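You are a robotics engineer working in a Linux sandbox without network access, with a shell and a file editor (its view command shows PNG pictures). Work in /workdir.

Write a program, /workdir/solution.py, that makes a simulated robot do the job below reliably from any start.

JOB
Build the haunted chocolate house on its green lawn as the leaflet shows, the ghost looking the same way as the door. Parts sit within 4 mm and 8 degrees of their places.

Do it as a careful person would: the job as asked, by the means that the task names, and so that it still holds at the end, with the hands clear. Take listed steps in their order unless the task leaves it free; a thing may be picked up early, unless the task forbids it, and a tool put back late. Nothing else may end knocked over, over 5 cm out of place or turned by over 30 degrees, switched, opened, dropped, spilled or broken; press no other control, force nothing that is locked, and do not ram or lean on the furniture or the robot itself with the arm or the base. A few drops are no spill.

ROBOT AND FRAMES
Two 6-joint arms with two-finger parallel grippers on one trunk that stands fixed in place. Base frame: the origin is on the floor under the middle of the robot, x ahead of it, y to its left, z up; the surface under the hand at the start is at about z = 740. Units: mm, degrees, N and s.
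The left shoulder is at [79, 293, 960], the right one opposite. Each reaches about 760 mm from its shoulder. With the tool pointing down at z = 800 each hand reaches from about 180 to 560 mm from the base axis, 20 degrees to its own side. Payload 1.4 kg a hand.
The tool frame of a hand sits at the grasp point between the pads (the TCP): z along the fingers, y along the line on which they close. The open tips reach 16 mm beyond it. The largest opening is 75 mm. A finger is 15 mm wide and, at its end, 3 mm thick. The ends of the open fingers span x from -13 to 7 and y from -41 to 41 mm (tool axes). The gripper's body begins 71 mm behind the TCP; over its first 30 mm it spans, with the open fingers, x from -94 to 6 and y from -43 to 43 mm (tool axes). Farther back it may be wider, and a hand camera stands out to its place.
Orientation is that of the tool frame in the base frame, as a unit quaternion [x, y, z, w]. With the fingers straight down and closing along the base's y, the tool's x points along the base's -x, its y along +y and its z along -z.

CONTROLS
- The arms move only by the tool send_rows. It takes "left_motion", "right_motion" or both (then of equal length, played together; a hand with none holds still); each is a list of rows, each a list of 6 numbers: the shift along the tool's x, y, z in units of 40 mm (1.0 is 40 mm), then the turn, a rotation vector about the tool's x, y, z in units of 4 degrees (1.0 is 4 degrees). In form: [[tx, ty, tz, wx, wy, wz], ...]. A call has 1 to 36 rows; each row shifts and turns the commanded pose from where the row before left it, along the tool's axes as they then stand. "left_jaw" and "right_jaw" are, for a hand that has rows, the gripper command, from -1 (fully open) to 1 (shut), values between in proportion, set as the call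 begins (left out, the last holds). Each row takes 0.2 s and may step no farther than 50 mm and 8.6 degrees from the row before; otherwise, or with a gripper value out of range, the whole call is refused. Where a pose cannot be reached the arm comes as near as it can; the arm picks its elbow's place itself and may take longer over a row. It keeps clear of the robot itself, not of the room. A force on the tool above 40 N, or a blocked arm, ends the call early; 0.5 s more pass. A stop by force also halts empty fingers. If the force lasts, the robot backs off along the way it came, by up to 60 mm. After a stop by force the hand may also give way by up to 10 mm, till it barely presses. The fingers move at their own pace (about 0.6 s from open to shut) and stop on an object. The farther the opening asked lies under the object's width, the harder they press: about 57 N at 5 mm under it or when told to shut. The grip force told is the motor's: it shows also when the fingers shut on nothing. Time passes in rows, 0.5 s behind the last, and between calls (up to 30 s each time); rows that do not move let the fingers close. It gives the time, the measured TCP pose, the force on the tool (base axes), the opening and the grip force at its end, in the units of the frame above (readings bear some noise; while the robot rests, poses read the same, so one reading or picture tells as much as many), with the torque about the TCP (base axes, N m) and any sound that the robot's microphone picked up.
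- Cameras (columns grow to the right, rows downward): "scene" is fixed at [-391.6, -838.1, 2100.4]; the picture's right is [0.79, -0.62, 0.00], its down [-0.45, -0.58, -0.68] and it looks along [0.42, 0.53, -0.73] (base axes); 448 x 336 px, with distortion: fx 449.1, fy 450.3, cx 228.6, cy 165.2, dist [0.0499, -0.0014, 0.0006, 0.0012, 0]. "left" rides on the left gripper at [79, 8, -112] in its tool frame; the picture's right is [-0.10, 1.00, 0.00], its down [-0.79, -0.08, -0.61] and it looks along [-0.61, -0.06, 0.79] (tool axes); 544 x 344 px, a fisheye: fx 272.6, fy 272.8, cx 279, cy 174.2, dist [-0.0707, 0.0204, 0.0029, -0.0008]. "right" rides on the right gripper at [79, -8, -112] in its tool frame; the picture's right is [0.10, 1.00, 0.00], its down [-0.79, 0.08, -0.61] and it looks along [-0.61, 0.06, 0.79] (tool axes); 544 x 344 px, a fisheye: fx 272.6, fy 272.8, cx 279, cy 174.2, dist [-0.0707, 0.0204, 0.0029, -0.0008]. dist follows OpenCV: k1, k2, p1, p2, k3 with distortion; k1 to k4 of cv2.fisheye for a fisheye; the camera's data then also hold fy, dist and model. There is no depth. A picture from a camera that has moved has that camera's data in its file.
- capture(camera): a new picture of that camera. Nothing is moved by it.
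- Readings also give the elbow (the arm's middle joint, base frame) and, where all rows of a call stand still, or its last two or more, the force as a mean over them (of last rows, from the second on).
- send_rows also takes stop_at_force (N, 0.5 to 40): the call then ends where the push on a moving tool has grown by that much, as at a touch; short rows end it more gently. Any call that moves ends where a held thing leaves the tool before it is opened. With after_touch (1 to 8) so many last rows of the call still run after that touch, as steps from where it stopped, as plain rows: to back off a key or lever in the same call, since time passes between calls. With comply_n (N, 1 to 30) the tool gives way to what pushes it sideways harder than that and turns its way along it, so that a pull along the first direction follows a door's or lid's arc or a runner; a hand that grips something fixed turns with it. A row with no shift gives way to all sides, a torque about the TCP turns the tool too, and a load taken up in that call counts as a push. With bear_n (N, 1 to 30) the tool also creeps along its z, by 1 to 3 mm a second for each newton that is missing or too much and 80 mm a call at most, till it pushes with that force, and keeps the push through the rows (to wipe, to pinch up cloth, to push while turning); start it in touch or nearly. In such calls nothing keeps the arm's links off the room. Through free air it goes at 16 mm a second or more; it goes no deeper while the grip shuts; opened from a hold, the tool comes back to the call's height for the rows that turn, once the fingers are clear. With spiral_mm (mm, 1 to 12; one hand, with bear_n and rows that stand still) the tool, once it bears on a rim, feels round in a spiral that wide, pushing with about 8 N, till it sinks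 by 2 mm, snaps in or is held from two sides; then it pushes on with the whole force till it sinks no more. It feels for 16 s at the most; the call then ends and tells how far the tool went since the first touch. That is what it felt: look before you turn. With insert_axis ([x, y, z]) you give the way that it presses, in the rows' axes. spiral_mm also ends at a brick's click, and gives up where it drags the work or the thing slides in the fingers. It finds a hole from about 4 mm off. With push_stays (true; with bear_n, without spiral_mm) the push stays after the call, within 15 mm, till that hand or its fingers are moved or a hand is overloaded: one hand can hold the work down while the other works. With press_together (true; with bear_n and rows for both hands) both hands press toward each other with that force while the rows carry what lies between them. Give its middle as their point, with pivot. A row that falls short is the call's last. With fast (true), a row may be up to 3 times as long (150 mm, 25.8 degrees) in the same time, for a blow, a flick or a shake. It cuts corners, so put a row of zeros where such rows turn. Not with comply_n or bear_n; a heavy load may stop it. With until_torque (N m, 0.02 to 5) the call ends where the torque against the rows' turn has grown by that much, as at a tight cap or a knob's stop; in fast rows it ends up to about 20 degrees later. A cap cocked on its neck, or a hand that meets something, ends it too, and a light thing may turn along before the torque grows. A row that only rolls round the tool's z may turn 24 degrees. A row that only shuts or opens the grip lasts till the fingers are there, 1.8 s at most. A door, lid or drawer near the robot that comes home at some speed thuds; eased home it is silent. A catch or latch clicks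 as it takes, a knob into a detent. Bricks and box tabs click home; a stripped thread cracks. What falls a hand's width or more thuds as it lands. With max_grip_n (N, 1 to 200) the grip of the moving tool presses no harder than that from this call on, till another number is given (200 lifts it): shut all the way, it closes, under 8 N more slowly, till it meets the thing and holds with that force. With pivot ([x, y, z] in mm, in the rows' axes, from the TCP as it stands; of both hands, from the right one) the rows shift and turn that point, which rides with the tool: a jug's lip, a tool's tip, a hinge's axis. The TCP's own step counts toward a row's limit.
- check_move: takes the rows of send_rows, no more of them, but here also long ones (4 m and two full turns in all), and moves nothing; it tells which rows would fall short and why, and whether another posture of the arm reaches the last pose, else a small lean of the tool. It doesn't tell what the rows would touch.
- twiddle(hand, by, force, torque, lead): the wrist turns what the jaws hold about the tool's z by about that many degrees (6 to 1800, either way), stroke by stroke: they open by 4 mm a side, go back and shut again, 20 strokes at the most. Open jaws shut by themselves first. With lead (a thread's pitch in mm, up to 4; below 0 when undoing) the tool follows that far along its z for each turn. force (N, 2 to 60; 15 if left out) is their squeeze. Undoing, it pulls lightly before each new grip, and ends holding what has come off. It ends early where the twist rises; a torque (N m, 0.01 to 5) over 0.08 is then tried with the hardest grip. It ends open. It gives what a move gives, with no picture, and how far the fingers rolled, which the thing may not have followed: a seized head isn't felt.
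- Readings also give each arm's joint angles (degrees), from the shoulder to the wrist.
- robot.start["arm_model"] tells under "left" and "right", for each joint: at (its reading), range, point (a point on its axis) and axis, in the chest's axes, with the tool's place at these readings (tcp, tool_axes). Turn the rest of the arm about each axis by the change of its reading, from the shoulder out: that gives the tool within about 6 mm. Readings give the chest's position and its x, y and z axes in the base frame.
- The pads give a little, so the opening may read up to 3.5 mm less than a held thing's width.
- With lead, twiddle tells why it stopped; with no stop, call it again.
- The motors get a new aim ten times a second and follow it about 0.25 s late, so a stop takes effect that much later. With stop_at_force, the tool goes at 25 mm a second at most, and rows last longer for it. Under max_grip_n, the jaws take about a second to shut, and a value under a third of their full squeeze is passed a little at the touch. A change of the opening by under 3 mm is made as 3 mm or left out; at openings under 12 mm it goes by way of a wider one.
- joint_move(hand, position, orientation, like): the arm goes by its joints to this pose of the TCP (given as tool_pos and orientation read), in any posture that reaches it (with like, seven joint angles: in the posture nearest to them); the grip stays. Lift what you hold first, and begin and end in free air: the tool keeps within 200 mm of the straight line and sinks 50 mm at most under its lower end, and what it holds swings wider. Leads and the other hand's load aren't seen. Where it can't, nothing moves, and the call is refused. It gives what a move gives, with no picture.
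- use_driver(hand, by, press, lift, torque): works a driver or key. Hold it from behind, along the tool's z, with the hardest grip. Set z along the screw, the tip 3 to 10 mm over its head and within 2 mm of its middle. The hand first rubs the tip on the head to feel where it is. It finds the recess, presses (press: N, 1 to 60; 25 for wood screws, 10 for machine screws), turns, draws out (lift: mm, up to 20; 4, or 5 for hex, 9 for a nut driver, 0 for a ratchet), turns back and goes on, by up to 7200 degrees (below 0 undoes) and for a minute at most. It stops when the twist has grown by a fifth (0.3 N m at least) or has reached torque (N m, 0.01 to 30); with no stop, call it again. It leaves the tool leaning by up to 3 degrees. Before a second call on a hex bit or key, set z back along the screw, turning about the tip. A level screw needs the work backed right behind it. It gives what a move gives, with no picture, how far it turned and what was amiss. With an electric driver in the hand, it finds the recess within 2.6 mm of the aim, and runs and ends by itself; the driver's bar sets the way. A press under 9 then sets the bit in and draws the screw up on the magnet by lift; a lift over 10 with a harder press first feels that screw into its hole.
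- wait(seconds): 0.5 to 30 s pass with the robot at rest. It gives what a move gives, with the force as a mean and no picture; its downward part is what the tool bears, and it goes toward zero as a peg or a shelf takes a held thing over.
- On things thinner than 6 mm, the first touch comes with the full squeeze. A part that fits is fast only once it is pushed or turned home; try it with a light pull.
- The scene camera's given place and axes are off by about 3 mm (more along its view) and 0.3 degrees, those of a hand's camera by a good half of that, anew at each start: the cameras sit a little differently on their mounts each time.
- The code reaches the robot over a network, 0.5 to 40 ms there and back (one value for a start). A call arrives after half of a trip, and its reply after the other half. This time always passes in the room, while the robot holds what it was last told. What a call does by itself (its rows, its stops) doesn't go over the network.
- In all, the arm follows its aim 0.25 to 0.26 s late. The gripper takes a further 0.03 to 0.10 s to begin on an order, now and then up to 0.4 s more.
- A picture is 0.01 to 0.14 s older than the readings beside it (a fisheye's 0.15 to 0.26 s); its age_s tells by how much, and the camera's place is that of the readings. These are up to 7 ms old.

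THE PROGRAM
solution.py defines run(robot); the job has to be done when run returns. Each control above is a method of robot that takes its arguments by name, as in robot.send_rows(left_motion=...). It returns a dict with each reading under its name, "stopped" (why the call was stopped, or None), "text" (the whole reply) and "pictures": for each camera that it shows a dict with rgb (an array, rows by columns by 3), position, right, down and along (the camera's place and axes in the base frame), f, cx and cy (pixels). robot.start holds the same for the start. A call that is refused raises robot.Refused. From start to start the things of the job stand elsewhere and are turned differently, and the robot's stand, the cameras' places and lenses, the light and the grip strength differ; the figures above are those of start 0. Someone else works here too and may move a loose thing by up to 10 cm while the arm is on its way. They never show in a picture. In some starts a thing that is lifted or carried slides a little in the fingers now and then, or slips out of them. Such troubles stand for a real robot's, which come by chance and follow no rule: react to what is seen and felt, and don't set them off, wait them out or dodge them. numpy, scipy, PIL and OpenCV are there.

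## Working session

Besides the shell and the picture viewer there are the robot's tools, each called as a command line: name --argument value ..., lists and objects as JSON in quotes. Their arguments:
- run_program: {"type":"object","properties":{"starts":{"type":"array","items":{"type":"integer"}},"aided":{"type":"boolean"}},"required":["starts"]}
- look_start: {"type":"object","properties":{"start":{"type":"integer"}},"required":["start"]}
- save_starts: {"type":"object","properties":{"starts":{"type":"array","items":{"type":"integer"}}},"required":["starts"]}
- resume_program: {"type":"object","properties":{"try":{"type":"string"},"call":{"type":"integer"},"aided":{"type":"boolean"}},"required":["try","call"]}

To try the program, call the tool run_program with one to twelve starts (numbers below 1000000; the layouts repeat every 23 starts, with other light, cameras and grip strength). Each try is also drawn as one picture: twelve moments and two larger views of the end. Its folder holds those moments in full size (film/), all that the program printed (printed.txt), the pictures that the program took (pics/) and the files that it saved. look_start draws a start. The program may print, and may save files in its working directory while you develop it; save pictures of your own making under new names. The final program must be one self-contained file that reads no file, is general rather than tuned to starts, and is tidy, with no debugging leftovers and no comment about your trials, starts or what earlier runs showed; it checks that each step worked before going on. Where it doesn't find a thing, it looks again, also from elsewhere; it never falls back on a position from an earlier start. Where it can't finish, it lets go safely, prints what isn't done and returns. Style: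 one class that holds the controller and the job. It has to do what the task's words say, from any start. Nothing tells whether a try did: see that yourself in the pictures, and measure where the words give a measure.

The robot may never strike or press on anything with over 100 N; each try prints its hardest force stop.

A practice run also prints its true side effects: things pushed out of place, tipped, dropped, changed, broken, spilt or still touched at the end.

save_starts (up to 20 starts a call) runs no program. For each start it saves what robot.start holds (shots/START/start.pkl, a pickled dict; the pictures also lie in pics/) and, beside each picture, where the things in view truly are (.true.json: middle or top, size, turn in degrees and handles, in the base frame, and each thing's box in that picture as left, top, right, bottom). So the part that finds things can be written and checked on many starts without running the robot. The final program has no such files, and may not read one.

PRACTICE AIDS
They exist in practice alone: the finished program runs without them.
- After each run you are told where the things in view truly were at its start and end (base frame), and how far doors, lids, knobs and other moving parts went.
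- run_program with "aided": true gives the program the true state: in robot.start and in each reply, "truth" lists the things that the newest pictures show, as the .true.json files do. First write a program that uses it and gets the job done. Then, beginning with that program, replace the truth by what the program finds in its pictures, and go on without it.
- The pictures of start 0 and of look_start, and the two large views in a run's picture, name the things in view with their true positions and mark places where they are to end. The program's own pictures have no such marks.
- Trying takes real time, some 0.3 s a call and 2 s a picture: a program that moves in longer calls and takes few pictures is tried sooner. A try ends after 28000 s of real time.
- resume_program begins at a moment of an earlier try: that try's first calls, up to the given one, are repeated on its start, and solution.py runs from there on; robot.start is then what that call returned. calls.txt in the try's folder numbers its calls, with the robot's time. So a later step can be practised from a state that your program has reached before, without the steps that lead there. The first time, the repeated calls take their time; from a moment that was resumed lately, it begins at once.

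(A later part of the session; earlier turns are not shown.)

```bash
cd /workdir && cat src/p1.py
```

```text
"""Builds the haunted chocolate house on its lawn.

The hand cameras match outlines of the parts' models to their pictures. One Kalman filter
keeps the places of all things together with the errors of both arms, so that a held part
and its hole are known relative to each other. Units: mm, degrees, N.
"""
import itertools
from types import SimpleNamespace as Record

import cv2
import numpy as np
from scipy import ndimage
from scipy.spatial import ConvexHull
from scipy.spatial.transform import Rotation

# ---------------------------------------------------------------- poses

X, Y, Z = range(3)
TABLE, OPEN = 740.0, 75.0
DOWN = np.diag([-1.0, 1.0, -1.0, 1.0])


def turn(axis, degrees):
    angle = np.radians(degrees)
    pose = np.tile(np.eye(4), np.shape(angle) + (1, 1))
    i, j = (axis + 1) % 3, (axis + 2) % 3
    pose[..., i, i] = pose[..., j, j] = np.cos(angle)
    pose[..., j, i] = np.sin(angle)
    pose[..., i, j] = -np.sin(angle)
    return pose


def shift(x=0.0, y=0.0, z=0.0):
    pose = np.eye(4)
    pose[:3, 3] = x, y, z
    return pose


def as_pose(step):
    """The pose made by a shift and a rotation vector (six numbers)."""
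    pose = shift(*step[:3])
    pose[:3, :3] = Rotation.from_rotvec(step[3:], degrees=True).as_matrix()
    return pose


def as_step(pose):
    return np.r_[pose[:3, 3], Rotation.from_matrix(pose[:3, :3]).as_rotvec(degrees=True)]


def between(start, end):
    """The end pose in the start pose's frame."""
    return np.linalg.inv(start) @ end


def apply(pose, points):
    return points @ np.swapaxes(pose[..., :3, :3], -1, -2) + pose[..., None, :3, 3]


def adjoint(pose):
    """Carries a small step from a pose's own frame into the frame that it is given in."""
    matrix = np.zeros((6, 6))
    matrix[:3, :3] = matrix[3:, 3:] = pose[:3, :3]
    matrix[:3, 3:] = np.radians(np.cross(pose[:3, 3], pose[:3, :3].T).T)
    return matrix


def length(vectors):
    return np.linalg.norm(vectors, axis=-1)


def unit(vectors):
    return vectors / (length(vectors)[..., None] + 1e-12)


# ---------------------------------------------------------------- arms

SIDE = {'left': 1.0, 'right': -1.0}
OTHER = {'left': 'right', 'right': 'left'}
LOWER = np.array([-148.0, -88.0, 24.0, -88.0, 2.0, -118.0])
UPPER = np.array([173.0, 118.0, 175.0, 88.0, 178.0, 118.0])
JOINT_AXES = (Z, Y, Y, Y, X, Z)
UPPER_ARM, FOREARM, WRIST = 264.0, (245.0, 60.0), 74.0
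WRIST_TO_TOOL = shift(-44.0, 0.0, -166.3) @ DOWN


def joint_signs(hand):
    return np.array([-SIDE[hand], 1, 1, 1, SIDE[hand], SIDE[hand]])


def arm_frames(hand, joints):
    """The frames of the six joints and of the tool."""
    angles = (np.asarray(joints) - [0, 0, 90, 90, 90, 0]) * joint_signs(hand)
    links = (shift(60, 300 * SIDE[hand], 960), shift(20), shift(z=UPPER_ARM),
             shift(FOREARM[0], 0, FOREARM[1]), shift(z=-WRIST), np.eye(4))
    frames = [np.eye(4)]
    for k, (link, axis) in enumerate(zip(links, JOINT_AXES)):
        frames.append(frames[-1] @ link @ turn(axis, angles[..., k]))
    return frames[1:] + [frames[-1] @ WRIST_TO_TOOL]


def arm_joints(hand, tool):
    """The joint angles for tool poses, elbow up; NaN beyond reach."""
    side = SIDE[hand]
    wrist = tool @ np.linalg.inv(WRIST_TO_TOOL)
    x, y, z = np.moveaxis(wrist[..., :3, 3] - [60, 300 * side, 960], -1, 0)
    heading = np.degrees(np.arctan2(y, x))
    local = turn(Z, -heading) @ wrist
    swing = np.degrees(np.arcsin(np.clip(-local[..., 1, 2], -1, 1)))
    pitch = np.arctan2(local[..., 0, 2], local[..., 2, 2])
    roll = np.degrees(np.arctan2(local[..., 1, 0], local[..., 1, 1]))
    out, up = np.hypot(x, y) - 20 + WRIST * np.sin(pitch), z + WRIST * np.cos(pitch)
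    a, b, c = UPPER_ARM, np.hypot(*FOREARM), np.hypot(out, up)
    with np.errstate(invalid='ignore'):
        shoulder = np.degrees(np.arctan2(out, up) - np.arccos((a * a + c * c - b * b) / (2 * a * c)))
        elbow = np.degrees(np.arccos((c * c - a * a - b * b) / (2 * a * b)) + np.arctan2(*FOREARM[::-1]))
    return np.stack([-side * heading, shoulder, elbow, np.degrees(pitch) - shoulder - elbow + 180,
                     90 + side * swing, side * roll], -1)


def joint_room(joints):
    """Degrees left to the nearest joint limit; negative beyond reach. A stretched arm bends its wrist less far."""
    wrist = 74 + 0.21 * joints[..., 2] - joints[..., 3]
    return np.nan_to_num(np.minimum(np.minimum(joints - LOWER, UPPER - joints).min(-1), wrist), nan=-99.0)


# ---------------------------------------------------------------- pictures

# A shade is a brightness, red over green and blue over green, as logarithms less the table's.
# Each colour runs from its shade in the dark to its shade in the light, with a spread about that line.
COLOURS = {
    'table': ((-0.70, 0.04, -0.03), (0.08, -0.01, 0.01), (0.12, 0.025, 0.04)),
    'wood': ((-1.05, 0.14, -0.15), (-0.15, 0.05, 0.04), (0.15, 0.03, 0.06)),
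    'green': ((-1.25, -0.70, -0.20), (-0.40, -0.60, 0.02), (0.17, 0.075, 0.06)),
    'moss': ((-1.90, -0.65, -0.25), (-1.20, -0.72, -0.20), (0.25, 0.14, 0.14)),
    'hole': ((-1.65, -0.62, -0.16), (-0.55, -0.16, 0.27), (0.42, 0.10, 0.09)),
    'grey': ((-1.40, 0.05, -0.04), (-0.10, -0.21, 0.33), (0.36, 0.045, 0.055)),
    'brown': ((-1.90, 0.30, -0.25), (-0.70, 0.06, 0.20), (0.22, 0.07, 0.13)),
    'yellow': ((-1.60, 0.18, -1.00), (-0.55, 0.06, -1.05), (0.20, 0.06, 0.24)),
    'orange': ((-1.30, 0.56, -1.05), (-0.18, 0.36, -0.22), (0.18, 0.05, 0.15)),
    'purple': ((-0.92, 0.23, 0.88), (-0.22, 0.02, 0.70), (0.20, 0.06, 0.16)),
    'cream': ((-0.55, -0.01, 0.03), (0.32, -0.14, 0.23), (0.14, 0.025, 0.035)),
    'paper': ((-0.15, -0.15, 0.27), (0.35, -0.17, 0.30), (0.12, 0.025, 0.035)),
    'black': ((-1.70, -0.08, 0.18), (-0.85, -0.16, 0.31), (0.20, 0.045, 0.08)),
}
COLOUR = {name: index for index, name in enumerate(COLOURS)}
DARK, LIGHT, BLUR = np.array(list(COLOURS.values()), np.float32).transpose(1, 0, 2)
COLOUR_VOLUME = BLUR.prod(1) * (1 + length((LIGHT - DARK) / BLUR) / 2.5)
TO_SHADES = np.array([[1 / 3, 1, 0], [1 / 3, -1, -1], [1 / 3, 0, 1]], np.float32)
LAWN_TINT = np.array([0, -0.22, -0.03], np.float32)
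CONTRAST = np.array([0.25, 0.07, 0.10], np.float32)


def shades(rgb):
    return np.log(rgb + 6.0) @ TO_SHADES


def likeness(shade, colour):
    """From 1 for a colour's own shades down to 0 far from them."""
    offset, run = (shade - DARK[colour]) / BLUR[colour], (LIGHT[colour] - DARK[colour]) / BLUR[colour]
    share = (np.einsum('...k,...k', offset, run) / (run * run).sum(-1)).clip(0, 1)
    offset = offset - share[..., None] * run
    return 1 / (1 + np.einsum('...k,...k', offset, offset) / 12)


def bend(lens, angle):
    k, square = lens['dist'], angle * angle
    return 1 + square * (k[0] + square * (k[1] + square * (k[2] + square * k[3])))


def to_pixels(lens, points):
    radius = np.hypot(points[..., 0], points[..., 1]) + 1e-9
    angle = np.minimum(np.arctan2(radius, points[..., 2]), 1.6)
    scale = (angle * bend(lens, angle) / radius)[..., None]
    return points[..., :2] * scale * (lens['f'], lens['fy']) + (lens['cx'], lens['cy'])


def to_rays(lens, pixels):
    flat = (pixels - (lens['cx'], lens['cy'])) / (lens['f'], lens['fy'])
    angle = radius = length(flat)
    for _ in range(4):
        angle = radius / bend(lens, angle)
    return np.concatenate([unit(flat) * np.sin(angle)[..., None], np.cos(angle)[..., None]], -1)


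def sample(image, pixels):
    """An image's values at a table of pixels."""
    return cv2.remap(image, pixels.astype(np.float32), None, cv2.INTER_LINEAR, borderMode=cv2.BORDER_REPLICATE)


# ---------------------------------------------------------------- models of the things

def box(xs, ys, zs):
    return np.array(list(itertools.product(xs, ys, zs)), float)


def plate(outline, front=-4.0, back=4.0, x=0.0):
    """An upright plate from the right half of its outline (x, z)."""
    return np.array([(x + side * u, y, z) for u, z in outline for side in (-1, 1) for y in (front, back)], float)


def lathe(profile, x=0.0, y=0.0, sides=20):
    """A round body from its profile (radius, z)."""
    angles = np.arange(sides) * 2 * np.pi / sides
    grow = 1 + (np.pi / sides) ** 2 / 3
    return np.array([(x + r * grow * np.cos(a), y + r * grow * np.sin(a), z) for r, z in profile for a in angles])


def arc(radius, z, angles=(0, 22.5, 45, 67.5, 90), height=None):
    return [(radius * np.cos(a), z + (height or radius) * np.sin(a)) for a in np.radians(angles)]


def model(*bodies, marks=()):
    """Joins convex bodies and flat marks on them, each given as (corners, colour)."""
    planes, firsts, edges, faces, owners = [], [], [], [], []
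    pieces = list(bodies) + list(marks)
    for index, (corners, _) in enumerate(pieces):
        hull = ConvexHull(corners)
        own, face = np.unique(np.round(hull.equations, 5), axis=0, return_inverse=True)
        face = face.ravel() + len(planes)
        firsts.append(len(planes))
        planes.extend(own)
        for i, k in itertools.product(range(len(face)), range(3)):
            if face[i] < face[hull.neighbors[i, k]]:
                edges.append(corners[np.delete(hull.simplices[i], k)])
                faces.append((face[i], face[hull.neighbors[i, k]]))
                owners.append(index)
    corners = np.vstack([corners for corners, _ in bodies])
    middle = (corners.min(0) + corners.max(0)) / 2
    planes, edges, faces = np.array(planes), np.array(edges), np.array(faces)
    across = length(np.abs(edges[:, 1] - edges[:, 0]) - [0, 8, 0]) < 0.01
    centred = np.c_[planes[:, :3], planes @ np.r_[middle, 1]].astype(np.float32)
    return Record(walls=np.split(centred, firsts[1:])[:len(bodies)], half=(corners.max(0) - middle).astype(np.float32),
                  planes=planes, firsts=firsts, edges=edges, faces=faces, owners=np.array(owners),
                  sharp=across & (planes[faces, :3].prod(1).sum(1) < 0.85), thin=np.ptp(corners, axis=0).argmin(),
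                  colours=np.array([COLOUR[colour] for _, colour in pieces]), bodies=len(bodies), pieces=pieces,
                  corners=corners, middle=middle, radius=length(corners - middle).max())


def slot(x, y, size_x, size_y, top):
    return box((x - size_x / 2, x + size_x / 2), (y - size_y / 2, y + size_y / 2), (top - 0.1, top + 0.02)), 'hole'


def socket(x, y, radius):
    return lathe([(radius, 15.9), (radius, 16.02)], x, y), 'hole'


def window(x, sill, top):
    return plate([(9.2, sill)] + arc(9.2, top - 9), -4.9, 4.9, x), 'yellow'


def gripper_bodies(gap, grow=0.0):
    """The gripper's body and its fingers in the tool frame, the two tips last, grown on their outer sides."""
    sections = ((-68, -92, 12, 24), (-45, -50, 11, 17), (-15, -27, 9, 6), (16 + grow, -8, 7, 3))
    bodies = [box((-94, 6 + 4 * grow), (-43 - grow, 43 + grow), (-100, -70 + 3 * grow))]
    for pair, side in itertools.product(zip(sections, sections[1:]), (-1, 1)):
        bodies.append(np.vstack([box((back, front + grow), side * (gap / 2 + np.array([0, thick + grow])), [z])
                                 for z, back, front, thick in pair]))
    return bodies


def dark(bodies):
    return model(*[(body, 'black') for body in bodies])


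def tab(half_width, colour='brown'):
    return plate([(half_width, 0), (half_width, 10)]), colour


def peg(radius, colour, height=10.0):
    return lathe([(radius, 0), (radius, height)]), colour


def roof_slope(side):
    outline = [(0, 58.7), (0, 65.5), (68, 3.7), (64.6, 0)]
    return np.array([(side * x, y, z) for x, z in outline for y in (-56, 56)], float), 'purple'


GABLE = (plate([(55, 9.5), (55, 68), (0, 118)]), 'brown'), tab(40)
MODELS = {
    'lawn': model(
        (box((-140, 140), (-100, 100), (0, 6)), 'grey'), (box((-125, 125), (-85, 85), (6, 15.98)), 'moss'),
        marks=[(box((-125, 125), (-85, 85), (15.9, 16)), 'green'),
               slot(-25, 63, 81, 9, 16), slot(-25, -19, 81, 9, 16), slot(-76, 22, 9, 53, 16), slot(26, 22, 9, 53, 16),
               slot(-96, -60, 27, 9, 16), slot(-54, -60, 27, 9, 16),
               socket(88, -48, 14.5), socket(28, -56, 11.5), socket(80, 32, 20.5)]),
    'block': model((box((-65, 65), (-115, 115), (0, 18)), 'wood')),
    'leaflet': model((np.vstack([plate([(210, 0)], -96.5, -94), plate([(210, 265)], 94, 96.5)]), 'paper')),
    'side wall': model((plate([(36, 9.5), (36, 64)]), 'brown'), tab(26),
                       marks=[window(-16, 25, 52), window(16, 25, 52)]),
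    'moon gable': model(*GABLE, marks=[(plate(arc(20, 64, range(-90, 91, 18)), -4.6, 4.6), 'cream')]),
    'door gable': model(*GABLE, marks=[window(-35.5, 31, 56), window(35.5, 31, 56), window(0, 69, 92),
                                       (plate([(14, 11)] + arc(14, 38), -6.6, -4), 'orange')]),
    'tombstone': model((plate([(15, 9.5)] + arc(15, 29)), 'grey'), tab(13, 'grey')),
    'roof': model(roof_slope(-1), roof_slope(1), (box((-9.6, 9.6), (-9.6, 9.6), (59, 91.8)), 'brown')),
    'tower': model((lathe([(19.9, 0), (19.9, 118)]), 'brown')),
    'spire': model((lathe([(22.8, 9), (22.8, 19), (1.6, 64.5)]), 'purple'), peg(13.5, 'purple', 9)),
    'ghost': model((lathe([(16.8, 9.5), (15, 20)]), 'cream'),
                   (lathe([(15, 20)] + arc(13.6, 43, height=15)), 'cream'), peg(14, 'cream')),
    'pumpkin': model((lathe(arc(19.5, 25, range(-60, 61, 20), height=17.3)), 'orange'), peg(11, 'orange'),
                     (lathe([(2.5, 39), (2.5, 46)], sides=8), 'green')),
    'fingertips': dark([tip - [0.7, 0, 1.5] for tip in gripper_bodies(OPEN)[-2:]]),
}


def first_hits(shape, pose, rays):
    """How far rays from the origin run till they meet a model at a pose, and the piece that they meet."""
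    depth, piece = np.full(len(rays), np.inf), np.zeros(len(rays), int)
    middle = apply(pose, shape.middle)[0]
    near = np.flatnonzero(length(middle - np.maximum(rays @ middle, 0)[:, None] * rays) < shape.radius + 1)
    if len(near):
        normals = shape.planes[:, :3] @ pose[:3, :3].T
        rate = rays[near] @ normals.T + 1e-12
        reach = (normals @ pose[:3, 3] - shape.planes[:, 3]) / rate
        enter = np.maximum.reduceat(np.where(rate < 0, reach, 0.0), shape.firsts, axis=1)
        leave = np.minimum.reduceat(np.where(rate > 0, reach, np.inf), shape.firsts, axis=1)
        enter[enter >= leave] = np.inf
        depth[near], piece[near] = enter.min(1), enter.argmin(1)
    return depth, piece


def contour(shape, pose, lens, spacing=4.0):
    """Points on the outlines of a model's pieces and on a plate's corners, with their pixels and outward normals."""
    eye = np.linalg.inv(pose)[:, 3]
    sight = unit(eye[:3] - shape.edges.mean(1))
    slant = (shape.planes[shape.faces, :3] * sight[:, None]).sum(-1)
    crease = shape.sharp & (slant > 0.08).all(1)
    glancing = ((np.abs(shape.planes[shape.faces, Y]) > 0.999) & (slant > 0.01) & (slant < 0.14)).any(1)
    glancing |= (shape.owners >= shape.bodies) & (np.abs(sight[:, shape.thin]) < 0.25)
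    shown = np.flatnonzero(((slant.prod(1) < 0) | crease) & ~glancing)
    ends = to_pixels(lens, apply(pose, shape.edges[shown]))
    counts = np.minimum(length(ends[:, 1] - ends[:, 0]) / spacing * np.where(shape.sharp[shown], 2, 1), 60)
    counts = np.diff(np.floor(np.r_[0.5, 0.5 + np.cumsum(counts)])).astype(int)
    edge = np.repeat(shown, counts)
    share = (np.arange(len(edge)) - np.repeat(np.cumsum(counts) - counts, counts) + 0.5) / np.repeat(counts, counts)
    share = np.where(shape.sharp[edge], 0.12 + 0.76 * share, share)
    along = shape.edges[edge, 1] - shape.edges[edge, 0]
    points = shape.edges[edge, 0] + share[:, None] * along
    outward = unit(shape.planes[shape.faces[edge], :3].sum(1))
    pixels, ahead, outside = to_pixels(lens, apply(pose, np.stack([points, points + 0.05 * unit(along),
                                                                   points + 0.05 * outward])))
    normals = unit(ahead - pixels)[:, ::-1] * [1, -1]
    normals *= np.where(((outside - pixels) * normals).sum(1) < 0, -1, 1)[:, None]
    return points, pixels, normals, shape.owners[edge], crease[edge]


def pixel_rates(lens, pose, points):
    """How the points' pixels move with a small step of their frame: points by 2 by 6."""
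    moved = np.stack([pose @ as_pose(step) for step in 0.02 * np.eye(6)])
    return (to_pixels(lens, apply(moved, points)) - to_pixels(lens, apply(pose, points))).transpose(1, 2, 0) / 0.02


def find_edges(view, pixels, normals, inner, outer, reach):
    """Searches along the normals for the step from the inner to the outer colour (-1: any other).

    Returns how far out it lies and how well it shows, from 0 to 1.
    """
    offsets = np.arange(-reach - 2, reach + 2.1, 0.5)
    line = pixels[:, None] + offsets[:, None] * normals[:, None]
    across = (normals[:, ::-1] * [1, -1])[:, None]
    rgb = sum(sample(view.rgb, line + side * across) for side in (-1, 0, 1)) / 3
    shade = shades(rgb) - view.table
    inside, outside = shade[:, :-8], shade[:, 8:]
    step = (shade[:, 2:-6] - shade[:, 6:-2]) / CONTRAST
    fits_inside = np.maximum(*(likeness(inside - tint, inner[:, None]) for tint in (0, LAWN_TINT))) ** 2
    fits_outside = np.where(outer[:, None] >= 0, likeness(outside, outer[:, None]) ** 2,
                            1 - 0.8 * likeness(outside, inner[:, None]) ** 3)
    strength = np.maximum((step * unit((inside - outside) / CONTRAST)).sum(-1), 0)
    peak = np.zeros(strength.shape, bool)
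    peak[:, 1:-1] = (strength[:, 1:-1] >= strength[:, :-2]) & (strength[:, 1:-1] > strength[:, 2:])
    quality = peak * fits_inside * fits_outside * strength ** 2 / (strength ** 2 + 1.0)
    best = (quality * np.exp(-0.4 * (offsets[4:-4] / reach) ** 2)).argmax(1)
    rows = np.arange(len(best))
    window = rgb[rows[:, None], best[:, None] + np.arange(9)]
    direction = (step[rows, best] / CONTRAST) @ TO_SHADES.T / (window.mean(1) + 6)
    slope = np.maximum(-np.diff((window * direction[:, None]).sum(-1)), 0) ** 2 + 1e-12
    return offsets[best + 4] + slope @ np.arange(-1.75, 2, 0.5) / slope.sum(1), quality[rows, best]


# ---------------------------------------------------------------- clearances

def skin(corners, spacing):
    """Points all over a convex body, on its edges first."""
    shape = dark([corners])
    points = [np.linspace(a, b, int(2 * length(b - a) / spacing) + 2) for a, b in shape.edges]
    for a, b, c in corners[ConvexHull(corners).simplices]:
        count = int(2 * max(length(b - a), length(c - a)) / spacing) + 1
        points.append(a + np.array([(i, j) for i in range(count) for j in range(count - i)]) @ [b - a, c - a] / count)
    points = np.vstack(points)
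    return np.vstack([corners, points[np.unique(points // spacing, axis=0, return_index=True)[1]]])


def hand_balls():
    """Balls that cover the shut hand: middle, radius, and which way each goes as the fingers open."""
    balls = [(-44, 0, z, 30, 0) for z in (-120, -150, -180)] + [(x, 0, -130, 12, 0) for x in (0, 20, 40, 60)]
    balls.append((88, 0, -124, 28, 0))
    for index, body in enumerate(gripper_bodies(0.0)):
        side = np.sign(body[:, 1].mean()) if index else 0
        balls += [(*point, 0, side) for point in skin(body, 7 if body[:, 2].max() > 0 else 12)]
    return np.array(balls)


HAND = hand_balls()
SKINS = {kind: np.vstack([skin(corners, 10) for corners, _ in shape.pieces[:shape.bodies]])
         for kind, shape in MODELS.items() if kind != 'leaflet'}
ROBOT_SLAB = dark([box((-80, 165), (-440, 440), (795, 868))])
LEAFLET_SPACE = dark([np.vstack([plate([(250, 0)], -100, 130), plate([(250, 270)], 92, 130)])])
UNSEEN_SPACE = dark([box((150, 900), (-700, 800), (TABLE, 875))])
UNSEEN_LEAFLET = dark([box((640, 1000), (-700, 800), (TABLE, 1010))])
WORK_AREA = (170, 800), (-520, 640)
FAR, NO_LOAD = 70.0, np.zeros((0, 3))


def distances(obstacles, points):
    """How far points lie from the nearest obstacle (a model with its pose), up to FAR."""
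    columns = np.ascontiguousarray(points.reshape(-1, 3).T, np.float32)
    nearest = np.full(columns.shape[1], FAR, np.float32)
    low, high = columns.min(1), columns.max(1)
    for shape, pose in obstacles:
        middle = apply(pose, shape.middle)[0]
        if length(middle - middle.clip(low, high)) < shape.radius + FAR:
            local = pose[:3, :3].T.astype(np.float32) @ (columns - middle[:, None].astype(np.float32))
            near = np.flatnonzero((np.abs(local) < shape.half[:, None] + FAR).all(0))
            local = local[:, near]
            for planes in shape.walls:
                nearest[near] = np.minimum(nearest[near], (planes[:, :3] @ local + planes[:, 3:]).max(0))
    return nearest.reshape(points.shape[:-1])


def hand_room(tools, gap, obstacles, load=NO_LOAD):
    """The room that the table and the obstacles leave about a hand and its load at each of these poses."""
    points = apply(tools, np.vstack([HAND[:, :3] + HAND[:, 4:] * [0, gap / 2, 0], load]))
    room = np.minimum(distances(obstacles, points), points[..., 2] - TABLE)
    return (room - np.r_[HAND[:, 3], np.zeros(len(load))]).min(-1)


def rim(shape):
    """Points about 15 mm apart round a model's foot."""
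    x, y, _ = shape.corners.max(0)
    corners = np.array([(x, y, 0), (-x, y, 0), (-x, -y, 0), (x, -y, 0), (x, y, 0)])
    return np.vstack([np.linspace(a, b, int(length(b - a) / 15) + 2)[1:] for a, b in zip(corners, corners[1:])])


def table_room(obstacles, points):
    """How far points on the table lie from what stands on it, and from the edge of the work area."""
    (near, far), (right, left) = WORK_AREA
    grid = np.stack(np.meshgrid(np.arange(near, far, 4.0), np.arange(right, left, 4.0), TABLE + np.array([3, 16])), -1)
    room = np.pad(distances(obstacles, grid).min(-1), 1, constant_values=-FAR).astype(np.float32)
    return sample(room, (points[..., :2] - (near, right)) / 4 + 1)
```

```bash
cd /workdir && sed -n 1,250p src/p2.py
```

```text
# ---------------------------------------------------------------- the job

RACK = (('tombstone', -28, -96), ('tombstone', 28, -96), ('side wall', 0, -48), ('side wall', 0, 0),
        ('door gable', 0, 48), ('moon gable', 0, 96))
LOOSE = ('roof', 'tower', 'spire', 'ghost', 'pumpkin')
TRAYS = ('lawn', 'block')
ROUND = ('tower', 'spire', 'ghost', 'pumpkin')
LEAFLET_AREA = (620, 960), (-200, 480)
SURVEY = ((560, -330, -20), (330, -330, 20), (330, -60, 30), (580, -60, 20),
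          (580, 170, -20), (330, 170, -30), (380, 430, 40), (580, 420, -10))
RESTS = {}

# The leaflet's steps: each part with its place (x, y, z, heading) on the lawn; the spire's is on the tower.
STEPS = (('side wall', (-76, 22, 6, 90)), ('side wall', (26, 22, 6, 90)), ('moon gable', (-25, 63, 6, 0)),
         ('door gable', (-25, -19, 6, 0)), ('roof', (-25, 22, 65.3, 0)), ('tower', (80, 32, 6, 0)),
         ('spire', (0, 0, 109, 0)), ('tombstone', (-54, -60, 6, 0)), ('tombstone', (-96, -60, 6, 0)),
         ('pumpkin', (28, -56, 6, 0)), ('ghost', (88, -48, 6, 0)))

# Half the width and the depth of each tab or peg.
FOOT = {'side wall': (26, 10), 'moon gable': (40, 10), 'door gable': (40, 10), 'tombstone': (13, 10),
        'tower': (20, 10), 'spire': (13.5, 9), 'ghost': (14, 10), 'pumpkin': (11, 10)}

# Grasps: the grasp point, the hand's headings, the width between the pads and a cost.
FACES, EDGES, ALL_ROUND = (0, 180), (90, 270), range(0, 360, 15)
GRASPS = {
    'side wall': [((0, 0, 54), FACES, 8, 0), ((-14, 0, 54), FACES, 8, 0.6), ((14, 0, 54), FACES, 8, 0.6),
                  ((0, 0, 54), EDGES, 72, 4)],
    'moon gable': [((0, 0, 88), FACES, 8, 0)],
    'door gable': [((0, 0, 88), FACES, 8, 0)],
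    'tombstone': [((0, 0, 38), FACES, 8, 0), ((0, 0, 47), FACES, 8, 0.7), ((0, 0, 33), EDGES, 30, 0.2)],
    'roof': [((0, 0, 81), EDGES, 19, 0), ((0, 0, 87), FACES, 19, 0.5), ((0, 0, 86), (45, 225), 26.5, 1.5),
             ((0, 0, 86), (135, 315), 26.5, 1.5)],
    'tower': [((0, 0, 100), ALL_ROUND, 40, 0)],
    'spire': [((0, 0, 22), ALL_ROUND, 46, 0)],
    'ghost': [((0, 0, 33), ALL_ROUND, 31, 0)],
    'pumpkin': [((0, 0, 31), ALL_ROUND, 39.5, 0)],
    'block': [((0, -24, 26), FACES, 39, 0)],
    'lawn': [((45.7, 32, 24), EDGES, 30.4, 0), ((-54, -39.5, 24), FACES, 32, 0.3),
             ((84.3, -11.3, 24), (5.7, 185.7), 48.9, 0.3)],
}
LEANS = range(-72, 73, 8)
GRIP, DRAG_GRIP = 30.0, 60.0
HOPELESS, HANDING_ON, DRAG_COST = 40.0, 3.0, 2.5
RISE, DIP, FREE_AIR = 14.0, 5.0, 16.0
DIP_STEPS = np.c_[np.sin(np.arange(1, 13) * np.pi / 3) * np.linspace(1.2, 2.4, 12), np.linspace(2.5, -4, 12)]
ATTEMPTS = 12
WAY_STEPS = np.array([0, 7, 15, 25, 36, 50, 65, 82, 100, 125])
AROUND = turn(Z, np.arange(0, 360, 30))[:, :3, 0]
PARKED = np.array([-55.0, -15.0, 115.0, 80.0, 90.0, 0.0])
# The shifts (x, y, heading) that a tray may be dragged by, and the cost of a step to a neighbouring one.
MOVES = np.stack(np.mgrid[-280:81:20, -240:241:20, -180:181:10], -1)
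MOVE_COST = length(np.stack(np.mgrid[-1:2, -1:2, -1:2], -1) * [0.12, 0.12, 0.15])
ROW = np.array([40, 40, 40, 4, 4, 4])

FACE = np.array([(-5.5, -13, 43), (5.5, -13, 43), (0, -14.7, 33)])
FACINGS = np.arange(-180, 180, 2.0)
DRIFT = np.array([1.3, 1.3, 1.8, 0.25, 0.25, 0.22])
JOLT = np.array([4, 4, 4, 1, 1, 1])
OUTLINE_ERROR = np.diag(np.square([0.12, 0.12, 0.12, 0.1, 0.1, 0.1]))


def spread(*deviations):
    return np.diag(np.square(deviations, dtype=float))


class Builder:
    """Finds the parts, moves the arms and builds the house."""

    def __init__(self, robot):
        self.robot = robot
        self.reply = robot.start
        self.frames = []
        self.covariance = np.zeros((0, 0))
        self.arms = {hand: self.add_arm(hand) for hand in SIDE}
        self.busy = None
        self.things = []
        self.lawn, self.block, self.leaflet, self.tips = map(self.add_thing, (*TRAYS, 'leaflet', 'fingertips'))
        for kind, x, y in RACK:
            self.add_thing(kind, self.block, shift(x, y, 8), spread(0.4, 0.4, 0.1, 0.4, 0.1, 0.3))
        for kind in LOOSE:
            self.add_thing(kind)
        self.steps, self.block_home = [], None
        for kind, spot in STEPS:
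            parts = [thing for thing in self.things if thing.kind == kind]
            part = parts[sum(step[0].kind == kind for step in self.steps)]
            self.steps.append((part, self.steps[-1][0] if kind == 'spire' else self.lawn, spot))

    # ------------------------------------------------------------ what is known: a tree of uncertain frames

    def add_frame(self, parent, pose, covariance, **more):
        size = len(self.covariance)
        frame = Record(parent=parent, pose=pose, span=slice(size, size + 6), arm=None)
        vars(frame).update(more)
        self.covariance = np.pad(self.covariance, (0, 6))
        self.covariance[frame.span, frame.span] = covariance
        self.frames.append(frame)
        return frame

    def add_arm(self, hand):
        tool = self.read_tool(hand)
        arm = Record(hand=hand, command=tool, joints=arm_joints(hand, tool), offsets=np.zeros(6), held=None, grasp=None,
                     gap=self.reply[hand + '_finger_gap'], table=np.array([5.0, 0.26, -0.45], np.float32))
        arm.mount = between(tool, self.camera_pose(self.reply['pictures'][hand]))
        arm.base = self.add_frame(None, np.eye(4), spread(7, 5, 5, 0.4, 0.4, 0.3))
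        arm.chain = self.add_frame(arm.base, np.eye(4), spread(*[2.2] * 6), arm=arm)
        arm.flange = self.add_frame(arm.chain, np.eye(4), spread(3, 2.5, 4, 0.5, 0.5, 0.5))
        arm.tool = self.add_frame(arm.flange, np.eye(4), spread(*DRIFT))
        arm.camera = self.add_frame(arm.tool, arm.mount, spread(1.4, 1.4, 1.8, 0.17, 0.17, 0.17))
        return arm

    def add_thing(self, kind, parent=None, pose=None, covariance=0.0):
        thing = self.add_frame(parent, pose, covariance, kind=kind, number=len(self.things), shape=MODELS[kind],
                               support=0.0, shown=0, missed=False, attempts=0, face=np.zeros(len(FACINGS)))
        self.things.append(thing)
        return thing

    def read_tool(self, hand):
        pose = shift(*self.reply[hand + '_tool_pos'])
        pose[:3, :3] = Rotation.from_quat(self.reply[hand + '_orientation']).as_matrix()
        return pose

    @staticmethod
    def camera_pose(picture):
        pose = shift(*picture['position'])
        pose[:3, :3] = Rotation.from_matrix(np.array([picture[k] for k in ('right', 'down', 'along')]).T).as_matrix()
        return pose

    def locate(self, frame):
        """A frame's pose in the room, and the small step in the room's axes that each error gives it."""
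        if frame is None:
            return np.eye(4), np.zeros((6, len(self.covariance)))
        pose, rates = self.locate(frame.parent)
        if frame.arm:
            arm = frame.arm
            *joints, pose = pose @ np.array(arm_frames(arm.hand, arm.joints + arm.offsets))
            rates[:, frame.span] = np.transpose([adjoint(joint)[:, 3 + axis] for joint, axis in zip(joints, JOINT_AXES)])
            rates[:, frame.span] *= joint_signs(arm.hand)
        else:
            pose = pose @ frame.pose
            rates[:, frame.span] = adjoint(pose)
        return pose, rates

    def place(self, frame):
        if frame is None:
            return np.eye(4)
        own = arm_frames(frame.arm.hand, frame.arm.joints + frame.arm.offsets)[-1] if frame.arm else frame.pose
        return self.place(frame.parent) @ own

    def relative(self, base, frame):
        """A frame's pose in another, and the small step in its own axes that each error gives it."""
        (base_pose, base_rates), (pose, rates) = self.locate(base), self.locate(frame)
        return between(base_pose, pose), adjoint(np.linalg.inv(pose)) @ (rates - base_rates)

    def known(self, frame):
        return frame is None or (frame.pose is not None and self.known(frame.parent))

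    def family(self, thing):
        return [thing] + [member for child in self.things if child.parent is thing for member in self.family(child)]

    def correct(self, errors):
        for frame in self.frames:
            if frame.arm:
                frame.arm.offsets = frame.arm.offsets + errors[frame.span]
            elif frame.pose is not None and errors[frame.span].any():
                frame.pose = frame.pose @ as_pose(errors[frame.span])

    def remember(self):
        return ([(frame.parent, frame.pose) for frame in self.frames], [arm.offsets for arm in self.arms.values()],
                self.covariance.copy())

    def restore(self, memory):
        for frame, (parent, pose) in zip(self.frames, memory[0]):
            frame.parent, frame.pose = parent, pose
        for arm, offsets in zip(self.arms.values(), memory[1]):
            arm.offsets = offsets
        self.covariance = memory[2].copy()

    def loosen(self, frame, covariance):
        self.covariance[frame.span, frame.span] += covariance

    def renew(self, frame, kept, covariance):
        """Keeps a part of a frame's error, given as a matrix, and adds a new one."""
        self.covariance[frame.span] = kept @ self.covariance[frame.span]
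        self.covariance[:, frame.span] = self.covariance[:, frame.span] @ kept.T
        self.loosen(frame, covariance)

    def reset(self, frame, parent, pose, covariance):
        frame.parent, frame.pose = parent, pose
        self.renew(frame, np.zeros((6, 6)), covariance)

    def hand_over(self, thing, parent):
        """Makes a thing move with another frame from now on."""
        thing.pose, rates = self.relative(parent, thing)
        thing.parent = parent
        change = np.eye(len(self.covariance))
        change[thing.span] = rates
        self.covariance = change @ self.covariance @ change.T

    def follow(self, arm, joints):
        """Takes new joint readings. The part of the arm's error that holds for one posture fades as the arm moves."""
        moved = length(joints - arm.joints)
        kept = np.exp(-moved / 60) * (0.7 + 0.3 * np.exp(-moved))
        arm.joints = joints
        arm.tool.pose = as_pose(kept * as_step(arm.tool.pose))
        self.renew(arm.tool, kept * np.eye(6), spread(*DRIFT) * (1 - kept ** 2))

    # ------------------------------------------------------------ seeing

    def make_view(self, arm, picture):
        self.follow(arm, arm_joints(arm.hand, self.camera_pose(picture) @ np.linalg.inv(arm.mount)))
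        rgb = picture['rgb'].astype(np.float32)
        view = Record(arm=arm, joints=arm.joints, lens=picture, rgb=rgb, gripper=dark(gripper_bodies(arm.gap, 2.0)))
        shade = shades(cv2.GaussianBlur(rgb, (0, 0), 0.8))
        view.table = self.table_shade(view, shade)
        shade -= view.table
        odds = np.stack([likeness(shade, colour) ** 7 / COLOUR_VOLUME[colour] for colour in COLOUR.values()])
        view.odds = odds / (odds.sum(0) + 2.0)
        return view

    def table_shade(self, view, shade):
        """The commonest light wooden shade where the table should show; it gives the picture's exposure and cast."""
        height, width = shade.shape[:2]
        pixels = np.stack(np.meshgrid(np.arange(4, width, 8), np.arange(4, height, 8)), -1).reshape(-1, 2)
        rays, camera = to_rays(view.lens, pixels), self.place(view.arm.camera)
        heading = rays @ camera[:3, :3].T
        spots = camera[:3, 3] + heading * ((TABLE - camera[2, 3]) / np.minimum(heading[:, 2], -0.01))[:, None]
        values = shade[pixels[:, 1], pixels[:, 0]]
        bare = ((np.abs(spots[:, 0] - 450) < 250) & (np.abs(spots[:, 1]) < 650) & (rays[:, 2] > 0.55)
                & np.isinf(self.cast(view, rays)[0]) & (values[:, 1] > 0.05) & (values[:, 2] < -0.25) & (values[:, 0] > 4.3))
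        if bare.sum() >= 20:
            values = values[bare]
            alike = length((values[:, None, 1:] - values[:, 1:]) / (0.03, 0.05)) < 1
            values = values[alike[alike.sum(1).argmax()]]
            view.arm.table = np.r_[np.percentile(values[:, 0], 70), values[:, 1:].mean(0)].astype(np.float32)
        return view.arm.table

    def cast(self, view, rays):
        """The depth, the colour and the number of the thing that each ray meets first (-1: none, or the gripper)."""
        camera = self.place(view.arm.camera)
        depth, _ = first_hits(view.gripper, np.linalg.inv(view.arm.camera.pose), rays)
        colour, owner = np.where(np.isinf(depth), -1, COLOUR['black']), np.full(len(rays), -1)
        for number, thing in enumerate(self.things):
            if self.known(thing):
                reach, piece = first_hits(thing.shape, between(camera, self.place(thing)), rays)
                nearer = reach < depth
                depth[nearer], colour[nearer], owner[nearer] = reach[nearer], thing.shape.colours[piece[nearer]], number
        return depth, colour, owner
```

```bash
cd /workdir && sed -n 251,500p src/p2.py
```

```text
    def outline(self, view, things, spacing=4.0):
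        """The points where the picture should show a border between two colours on these things."""
        camera, parts = self.place(view.arm.camera), []
        for thing in things:
            pose = between(camera, self.place(thing))
            points, pixels, normals, piece, crease = contour(thing.shape, pose, view.lens, spacing)
            wall = ((pixels - to_pixels(view.lens, apply(pose, points - [0, 0, 10]))) * normals).sum(1)
            parts.append((np.full(len(points), thing.number), points, pixels, normals, crease, wall,
                          thing.shape.colours[piece], length(apply(pose, points))))
        owner, points, pixels, normals, crease, wall, inner, depth = map(np.concatenate, zip(*parts))
        framed = ((pixels > 5) & (pixels < np.array(view.rgb.shape[1::-1]) - 6)).all(1) & (inner != COLOUR['wood'])
        framed &= length(pixels - (view.lens['cx'], view.lens['cy'])) < 268
        framed &= (inner != COLOUR['hole']) | (wall < 0.3) | (wall > 2.5)  # a sliver of a hole's wall blurs its rim
        line = Record(owner=owner, crease=crease, points=points, pixels=pixels, normals=normals, inner=inner, depth=depth)
        line = self.select(line, framed)
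        probes = line.pixels + np.array([-2.0, 0.7, 2.5])[:, None, None] * line.normals
        depth, colour, owner = (values.reshape(3, -1) for values in self.cast(view, to_rays(view.lens, probes.reshape(-1, 2))))
        line.outer = np.where(colour[2] == COLOUR['wood'], -1, colour[2])
        own = (owner[0] == line.owner) & (colour[0] == line.inner)
        free = ((colour[1:] != line.inner) & ((depth[1:] > line.depth - 3) | (owner[1:] == line.owner))).all(0)
        free = np.where(line.crease, (owner[2] == line.owner) & (np.abs(depth[1] - line.depth) < 3), free)
        alike = (line.inner == COLOUR['grey']) & (line.outer == COLOUR['hole'])
        return self.select(line, own & free & ~alike & (colour[1] == colour[2]) & (colour[2] != COLOUR['black']))

    @staticmethod
    def select(line, chosen):
        return Record(**{name: values[chosen] for name, values in vars(line).items()})

    def members(self, view, line):
        """For each thing on an outline: the thing, its points' places in the outline, its pose and its error rates."""
        for number in np.unique(line.owner):
            thing = self.things[number]
            yield (thing, line.owner == number, *self.relative(view.arm.camera, thing))

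    def align(self, view, line):
        """Searches the likely errors, the most telling first, for those that lay an outline on its colours.

        Returns them with the match (up to 1).
        """
        line = self.select(line, np.unique(np.linspace(0, len(line.owner) - 1, 120).astype(int)))
        rates = np.zeros((len(line.owner), 2, len(self.covariance)))
        for _, own, pose, errors in self.members(view, line):
            rates[own] = pixel_rates(view.lens, pose, line.points[own]) @ errors
        across = (rates * line.normals[..., None]).sum(1)
        sizes, shapes = np.linalg.eigh(across @ self.covariance @ across.T)
        sizes, shapes = np.sqrt(np.maximum(sizes[:-7:-1], 1e-9)), shapes[:, :-7:-1]
        modes = self.covariance @ across.T @ shapes / sizes
        moves, sizes = rates @ modes, sizes / np.sqrt(len(shapes))
        hollow = line.inner == COLOUR['hole']
        colour, normals = np.where(hollow, line.outer, line.inner), np.where(hollow[:, None], -line.normals, line.normals)
        height, width = view.rgb.shape[:2]

        def match(amounts, apart):
            pixels = line.pixels + np.einsum('pak,nk->npa', moves, amounts)
            total = 0
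            for offset in (-apart, -apart / 2, apart / 2, apart):
                column, row = np.moveaxis(np.rint(pixels + offset * normals).astype(int), -1, 0)
                total = total - np.sign(offset) * view.odds[colour, row.clip(0, height - 1), column.clip(0, width - 1)]
            return total.mean(1) / 2 - 0.006 * (amounts ** 2).sum(1)

        amounts = np.zeros(len(sizes))
        rough = float(np.clip(1.5 * sizes[2], 3, 10))
        for pair, apart, span in (([0, 1], rough, 3.3), ([2, 3], rough, 3.0), ([0, 1], 4, 1.0), ([4, 5], 3, 3.0),
                                  ([2, 3], 3, 1.0), ([0, 1], 3, 0.3)):
            counts = np.minimum(span * sizes[pair] / (apart / 3), 22).astype(int)
            trials = np.tile(amounts, ((2 * counts + 1).prod(), 1))
            trials[:, pair] += list(itertools.product(*(np.linspace(-span, span, 2 * n + 1) * (n > 0) for n in counts)))
            amounts = trials[match(trials, apart).argmax()]
        return modes @ amounts, match(amounts[None], 3)[0]

    def fit(self, view, things):
        """Updates everything with the edges of these things. Returns the share of their outline that was met."""
        for thing in things:
            thing.support, thing.shown = 0.0, 0
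        line = self.outline(view, things)
        if len(line.owner) < 10:
            return 0.0
        errors, _ = self.align(view, line)
        self.correct(errors)
        size = len(errors)
        for reach in (6, 3, 2):
            line = self.outline(view, things)
            if len(line.owner) < 10:
                return 0.0
            misses, quality = find_edges(view, line.pixels, line.normals, line.inner, line.outer, reach)
            members = [(thing, own, (pixel_rates(view.lens, pose, line.points[own]) * line.normals[own, :, None]).sum(1), rates)
                       for thing, own, pose, rates in self.members(view, line)]
            left, change = misses.copy(), np.zeros(size)
            for tolerance in (reach / 2, reach / 3, reach / 5):
                weights = np.where(quality > 0.08, quality, 0) / (1 + (left / tolerance) ** 2) ** 2 / 0.35 ** 2
                information, pull = np.zeros((size, size)), np.zeros(size)
                for _, own, across, rates in members:
                    weighted = across.T * weights[own]
                    damping = np.linalg.inv(np.eye(6) + weighted @ across @ OUTLINE_ERROR)
                    information += rates.T @ damping @ weighted @ across @ rates
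                    pull += rates.T @ damping @ weighted @ misses[own]
                after = np.linalg.solve(np.eye(size) + self.covariance @ information, self.covariance)
                change = after @ (pull + information @ errors) - errors
                for _, own, across, rates in members:
                    left[own] = misses[own] - across @ rates @ change
            self.correct(change)
            errors = errors + change
        self.covariance = (after + after.T) / 2
        met = (quality > 0.12) & (np.abs(left) < 1.0)
        for thing, own, _, _ in members:
            thing.support, thing.shown = met[own].mean(), own.sum()
        view.fits = getattr(view, 'fits', []) + [(line, misses, quality, left)]
        return met.mean()

    def try_fit(self, view, thing, enough):
        """Fits a thing and all that it carries; keeps the result only if enough of the outline is met."""
        memory = self.remember()
        support = self.fit(view, self.family(thing))
        if support < enough:
            self.restore(memory)
        return support

    def calibrate(self, view):
        """Finds how the camera sits on its hand from the open fingertips in its picture."""
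        without_tips = Record(**dict(vars(view), gripper=dark(gripper_bodies(OPEN, 2.0)[:-2])))
        self.reset(self.tips, view.arm.tool, np.eye(4), spread(0.7, 0.2, 0.7, 0.3, 0.3, 0.3))
        self.try_fit(without_tips, self.tips, 0.5)
        self.reset(self.tips, None, None, 0.0)

    def read_face(self, view, ghost):
        """Adds up, for every way that the ghost may look, how dark the places of its eyes and mouth are."""
        pose = between(self.place(view.arm.camera), self.place(ghost))
        spots = apply(turn(Z, FACINGS), FACE)
        outward = unit(spots * [1, 1, 0]) @ pose[:3, :3].T
        seen = apply(pose, spots)
        depth, _, owner = self.cast(view, unit(seen).reshape(-1, 3))
        facing = -(unit(seen) * outward).sum(-1)
        weight = np.clip(4 * facing - 0.6, 0, 1) * (owner == ghost.number).reshape(facing.shape)
        bright = cv2.GaussianBlur(shades(view.rgb)[..., 0], (0, 0), max(0.5, 350 / length(pose[:3, 3])))
        above, centre, below = (sample(bright, to_pixels(view.lens, apply(pose, spots + [0, 0, z]))) for z in (5.5, 0, -5.5))
        pixels = to_pixels(view.lens, seen)
        weight *= ((pixels > 5) & (pixels < np.array(bright.shape[::-1]) - 6)).all(-1)
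        ghost.face += (weight * (np.clip(np.minimum(above, below) - centre, 0, 0.8) - 0.04)).sum(1)

    def candidates(self, thing, views):
        """Poses on the table at which the thing's colours show in these views, the best first."""
        members = [(member.shape, between(self.place(thing), self.place(member))) for member in self.family(thing)]
        inside = np.vstack([apply(pose, (corners + corners.mean(0)) / 2) for shape, pose in members
                            for corners, colour in shape.pieces[:shape.bodies] if colour != 'wood'])
        corners = np.vstack([apply(pose, shape.corners) for shape, pose in members])
        colours = sorted({colour for shape, _ in members for colour in shape.colours} - {COLOUR['wood']})
        thing.pose = None
        maps = []
        for view in views:
            self.follow(view.arm, view.joints)
            rows, columns = np.mgrid[1:view.rgb.shape[0]:3, 1:view.rgb.shape[1]:3]
            pixels = np.c_[columns.ravel(), rows.ravel()]
            _, colour, _ = self.cast(view, to_rays(view.lens, pixels))
            bare = ((colour < 0) & (length(pixels - (view.lens['cx'], view.lens['cy'])) < 268)).reshape(rows.shape)
            odds = cv2.blur(view.odds[colours].sum(0), (3, 3))[rows, columns]
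            maps.append((np.linalg.inv(self.place(view.arm.camera)), view.lens, np.pad(np.dstack([odds * bare, bare]),
                                                                                       ((1, 1), (1, 1), (0, 0)))))
        found = []
        for rest in RESTS.get(thing.kind, [np.eye(4)]):
            inner, outer = apply(rest, inside), apply(rest, corners)
            inner = inner[np.linspace(0, len(inner) - 1, 16).astype(int)]
            outer = outer[(outer @ AROUND.T).argmax(0)]
            outer = outer * [1, 1, 0] + [0, 0, inner[:, 2].mean()] + AROUND * (8 + 0.2 * (outer * AROUND).sum(1))[:, None]
            stride = 0.22 * np.ptp(outer[:, :2], axis=0).min() if thing.kind in ROUND else 0.12 * np.ptp(outer[:, :2], axis=0).min()
            area = LEAFLET_AREA if thing is self.leaflet else WORK_AREA
            grid = np.stack(np.meshgrid(np.arange(*area[0], stride), np.arange(*area[1], stride), TABLE), -1).reshape(-1, 3)
            for yaw in self.yaws(thing, rest, 30):
                points = (grid[:, None] + apply(turn(Z, yaw), np.vstack([inner, outer]))).astype(np.float32)
                total = sum(sample(image.astype(np.float32), (to_pixels(lens, apply(camera.astype(np.float32), points)) + 2) / 3)
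                            for camera, lens, image in maps)
                within, without = total[:, :len(inner)].sum(1), total[:, len(inner):].sum(1)
                score = within[:, 0] / (within[:, 1] + 0.3 * len(inner)) - without[:, 0] / (without[:, 1] + 1)
                found += [(score[k], shift(*grid[k]) @ turn(Z, yaw), rest, stride) for k in np.argsort(-score)[:40]]
        best = []
        for score, stand, rest, stride in sorted(found, key=lambda entry: -entry[0]):
            if score > 0.08 and all(length((stand - other)[:3, 3]) > 3 * stride or rest is not other_rest
                                    for other, other_rest, _ in best):
                best.append((stand, rest, stride))
        return best[:4]

    def yaws(self, thing, rest, step):
        if thing is self.leaflet:
            return np.arange(-120, -59, step)
        upright = rest[2, 2] > 0.99
        return np.arange(0, 1 if thing.kind in ROUND and upright else 180 if thing.kind == 'roof' and upright else 360, step)

    def suppose(self, thing, stand, rest, stride):
        """Puts a thing on the table in the mind, about a stride from where it may be."""
        spin = 0 if thing.kind in ROUND and rest[2, 2] > 0.99 else 7
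        carry = adjoint(np.linalg.inv(rest))
        self.reset(thing, None, stand @ rest, carry @ spread(stride, stride, 0.3, 0.1, 0.1, spin) @ carry.T)
        thing.face = np.zeros(len(FACINGS))

    def seek(self, thing, views):
        """Finds a thing on the table in these views. It stays unknown unless its outline is met well."""
        thing.parent, thing.pose = None, np.eye(4)
        guesses = self.candidates(thing, views)
        blank, best = self.remember(), (0.0, None)
        for stand, rest, stride in guesses:
            self.suppose(thing, stand, rest, stride)
            sizes = []
            for view in views:
                self.follow(view.arm, view.joints)
                sizes.append(len(self.outline(view, self.family(thing)).owner))
            ranked = [views[k] for k in np.argsort(sizes)[::-1] if sizes[k] >= 12]
            if not ranked:
                continue
            self.follow(ranked[0].arm, ranked[0].joints)
            matches = []
            for yaw in self.yaws(thing, rest, 15):
                self.suppose(thing, shift(*stand[:3, 3]) @ turn(Z, yaw), rest, stride)
                line = self.outline(ranked[0], self.family(thing), spacing=7.0)
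                if len(line.owner) >= 6:
                    errors, match = self.align(ranked[0], line)
                    matches.append((match, thing.pose @ as_pose(errors[thing.span] * [1, 1, 0, 0, 0, 1]) if rest[2, 2] > 0.99
                                    else thing.pose))
            for _, pose in sorted(matches, key=lambda entry: -entry[0])[:3]:
                self.suppose(thing, pose @ np.linalg.inv(rest), rest, stride)
                met = shown = 0
                for view in ranked[:5]:
                    self.follow(view.arm, view.joints)
                    support = self.try_fit(view, thing, 0.55)
                    count = sum(member.shown for member in self.family(thing))
                    met, shown = met + support * count, shown + count
                if met / (shown + 8) > best[0]:
                    best = met / (shown + 8), self.remember()
                self.restore(blank)
            self.restore(blank)
            if best[0] > 0.7:
                break
        thing.trust = best[0]
        if best[0] > 0.5:
            self.restore(best[1])
            thing.missed = False
        else:
            self.restore(blank)
        for arm in self.arms.values():
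            self.follow(arm, arm_joints(arm.hand, self.read_tool(arm.hand)))
        return thing.pose is not None
```

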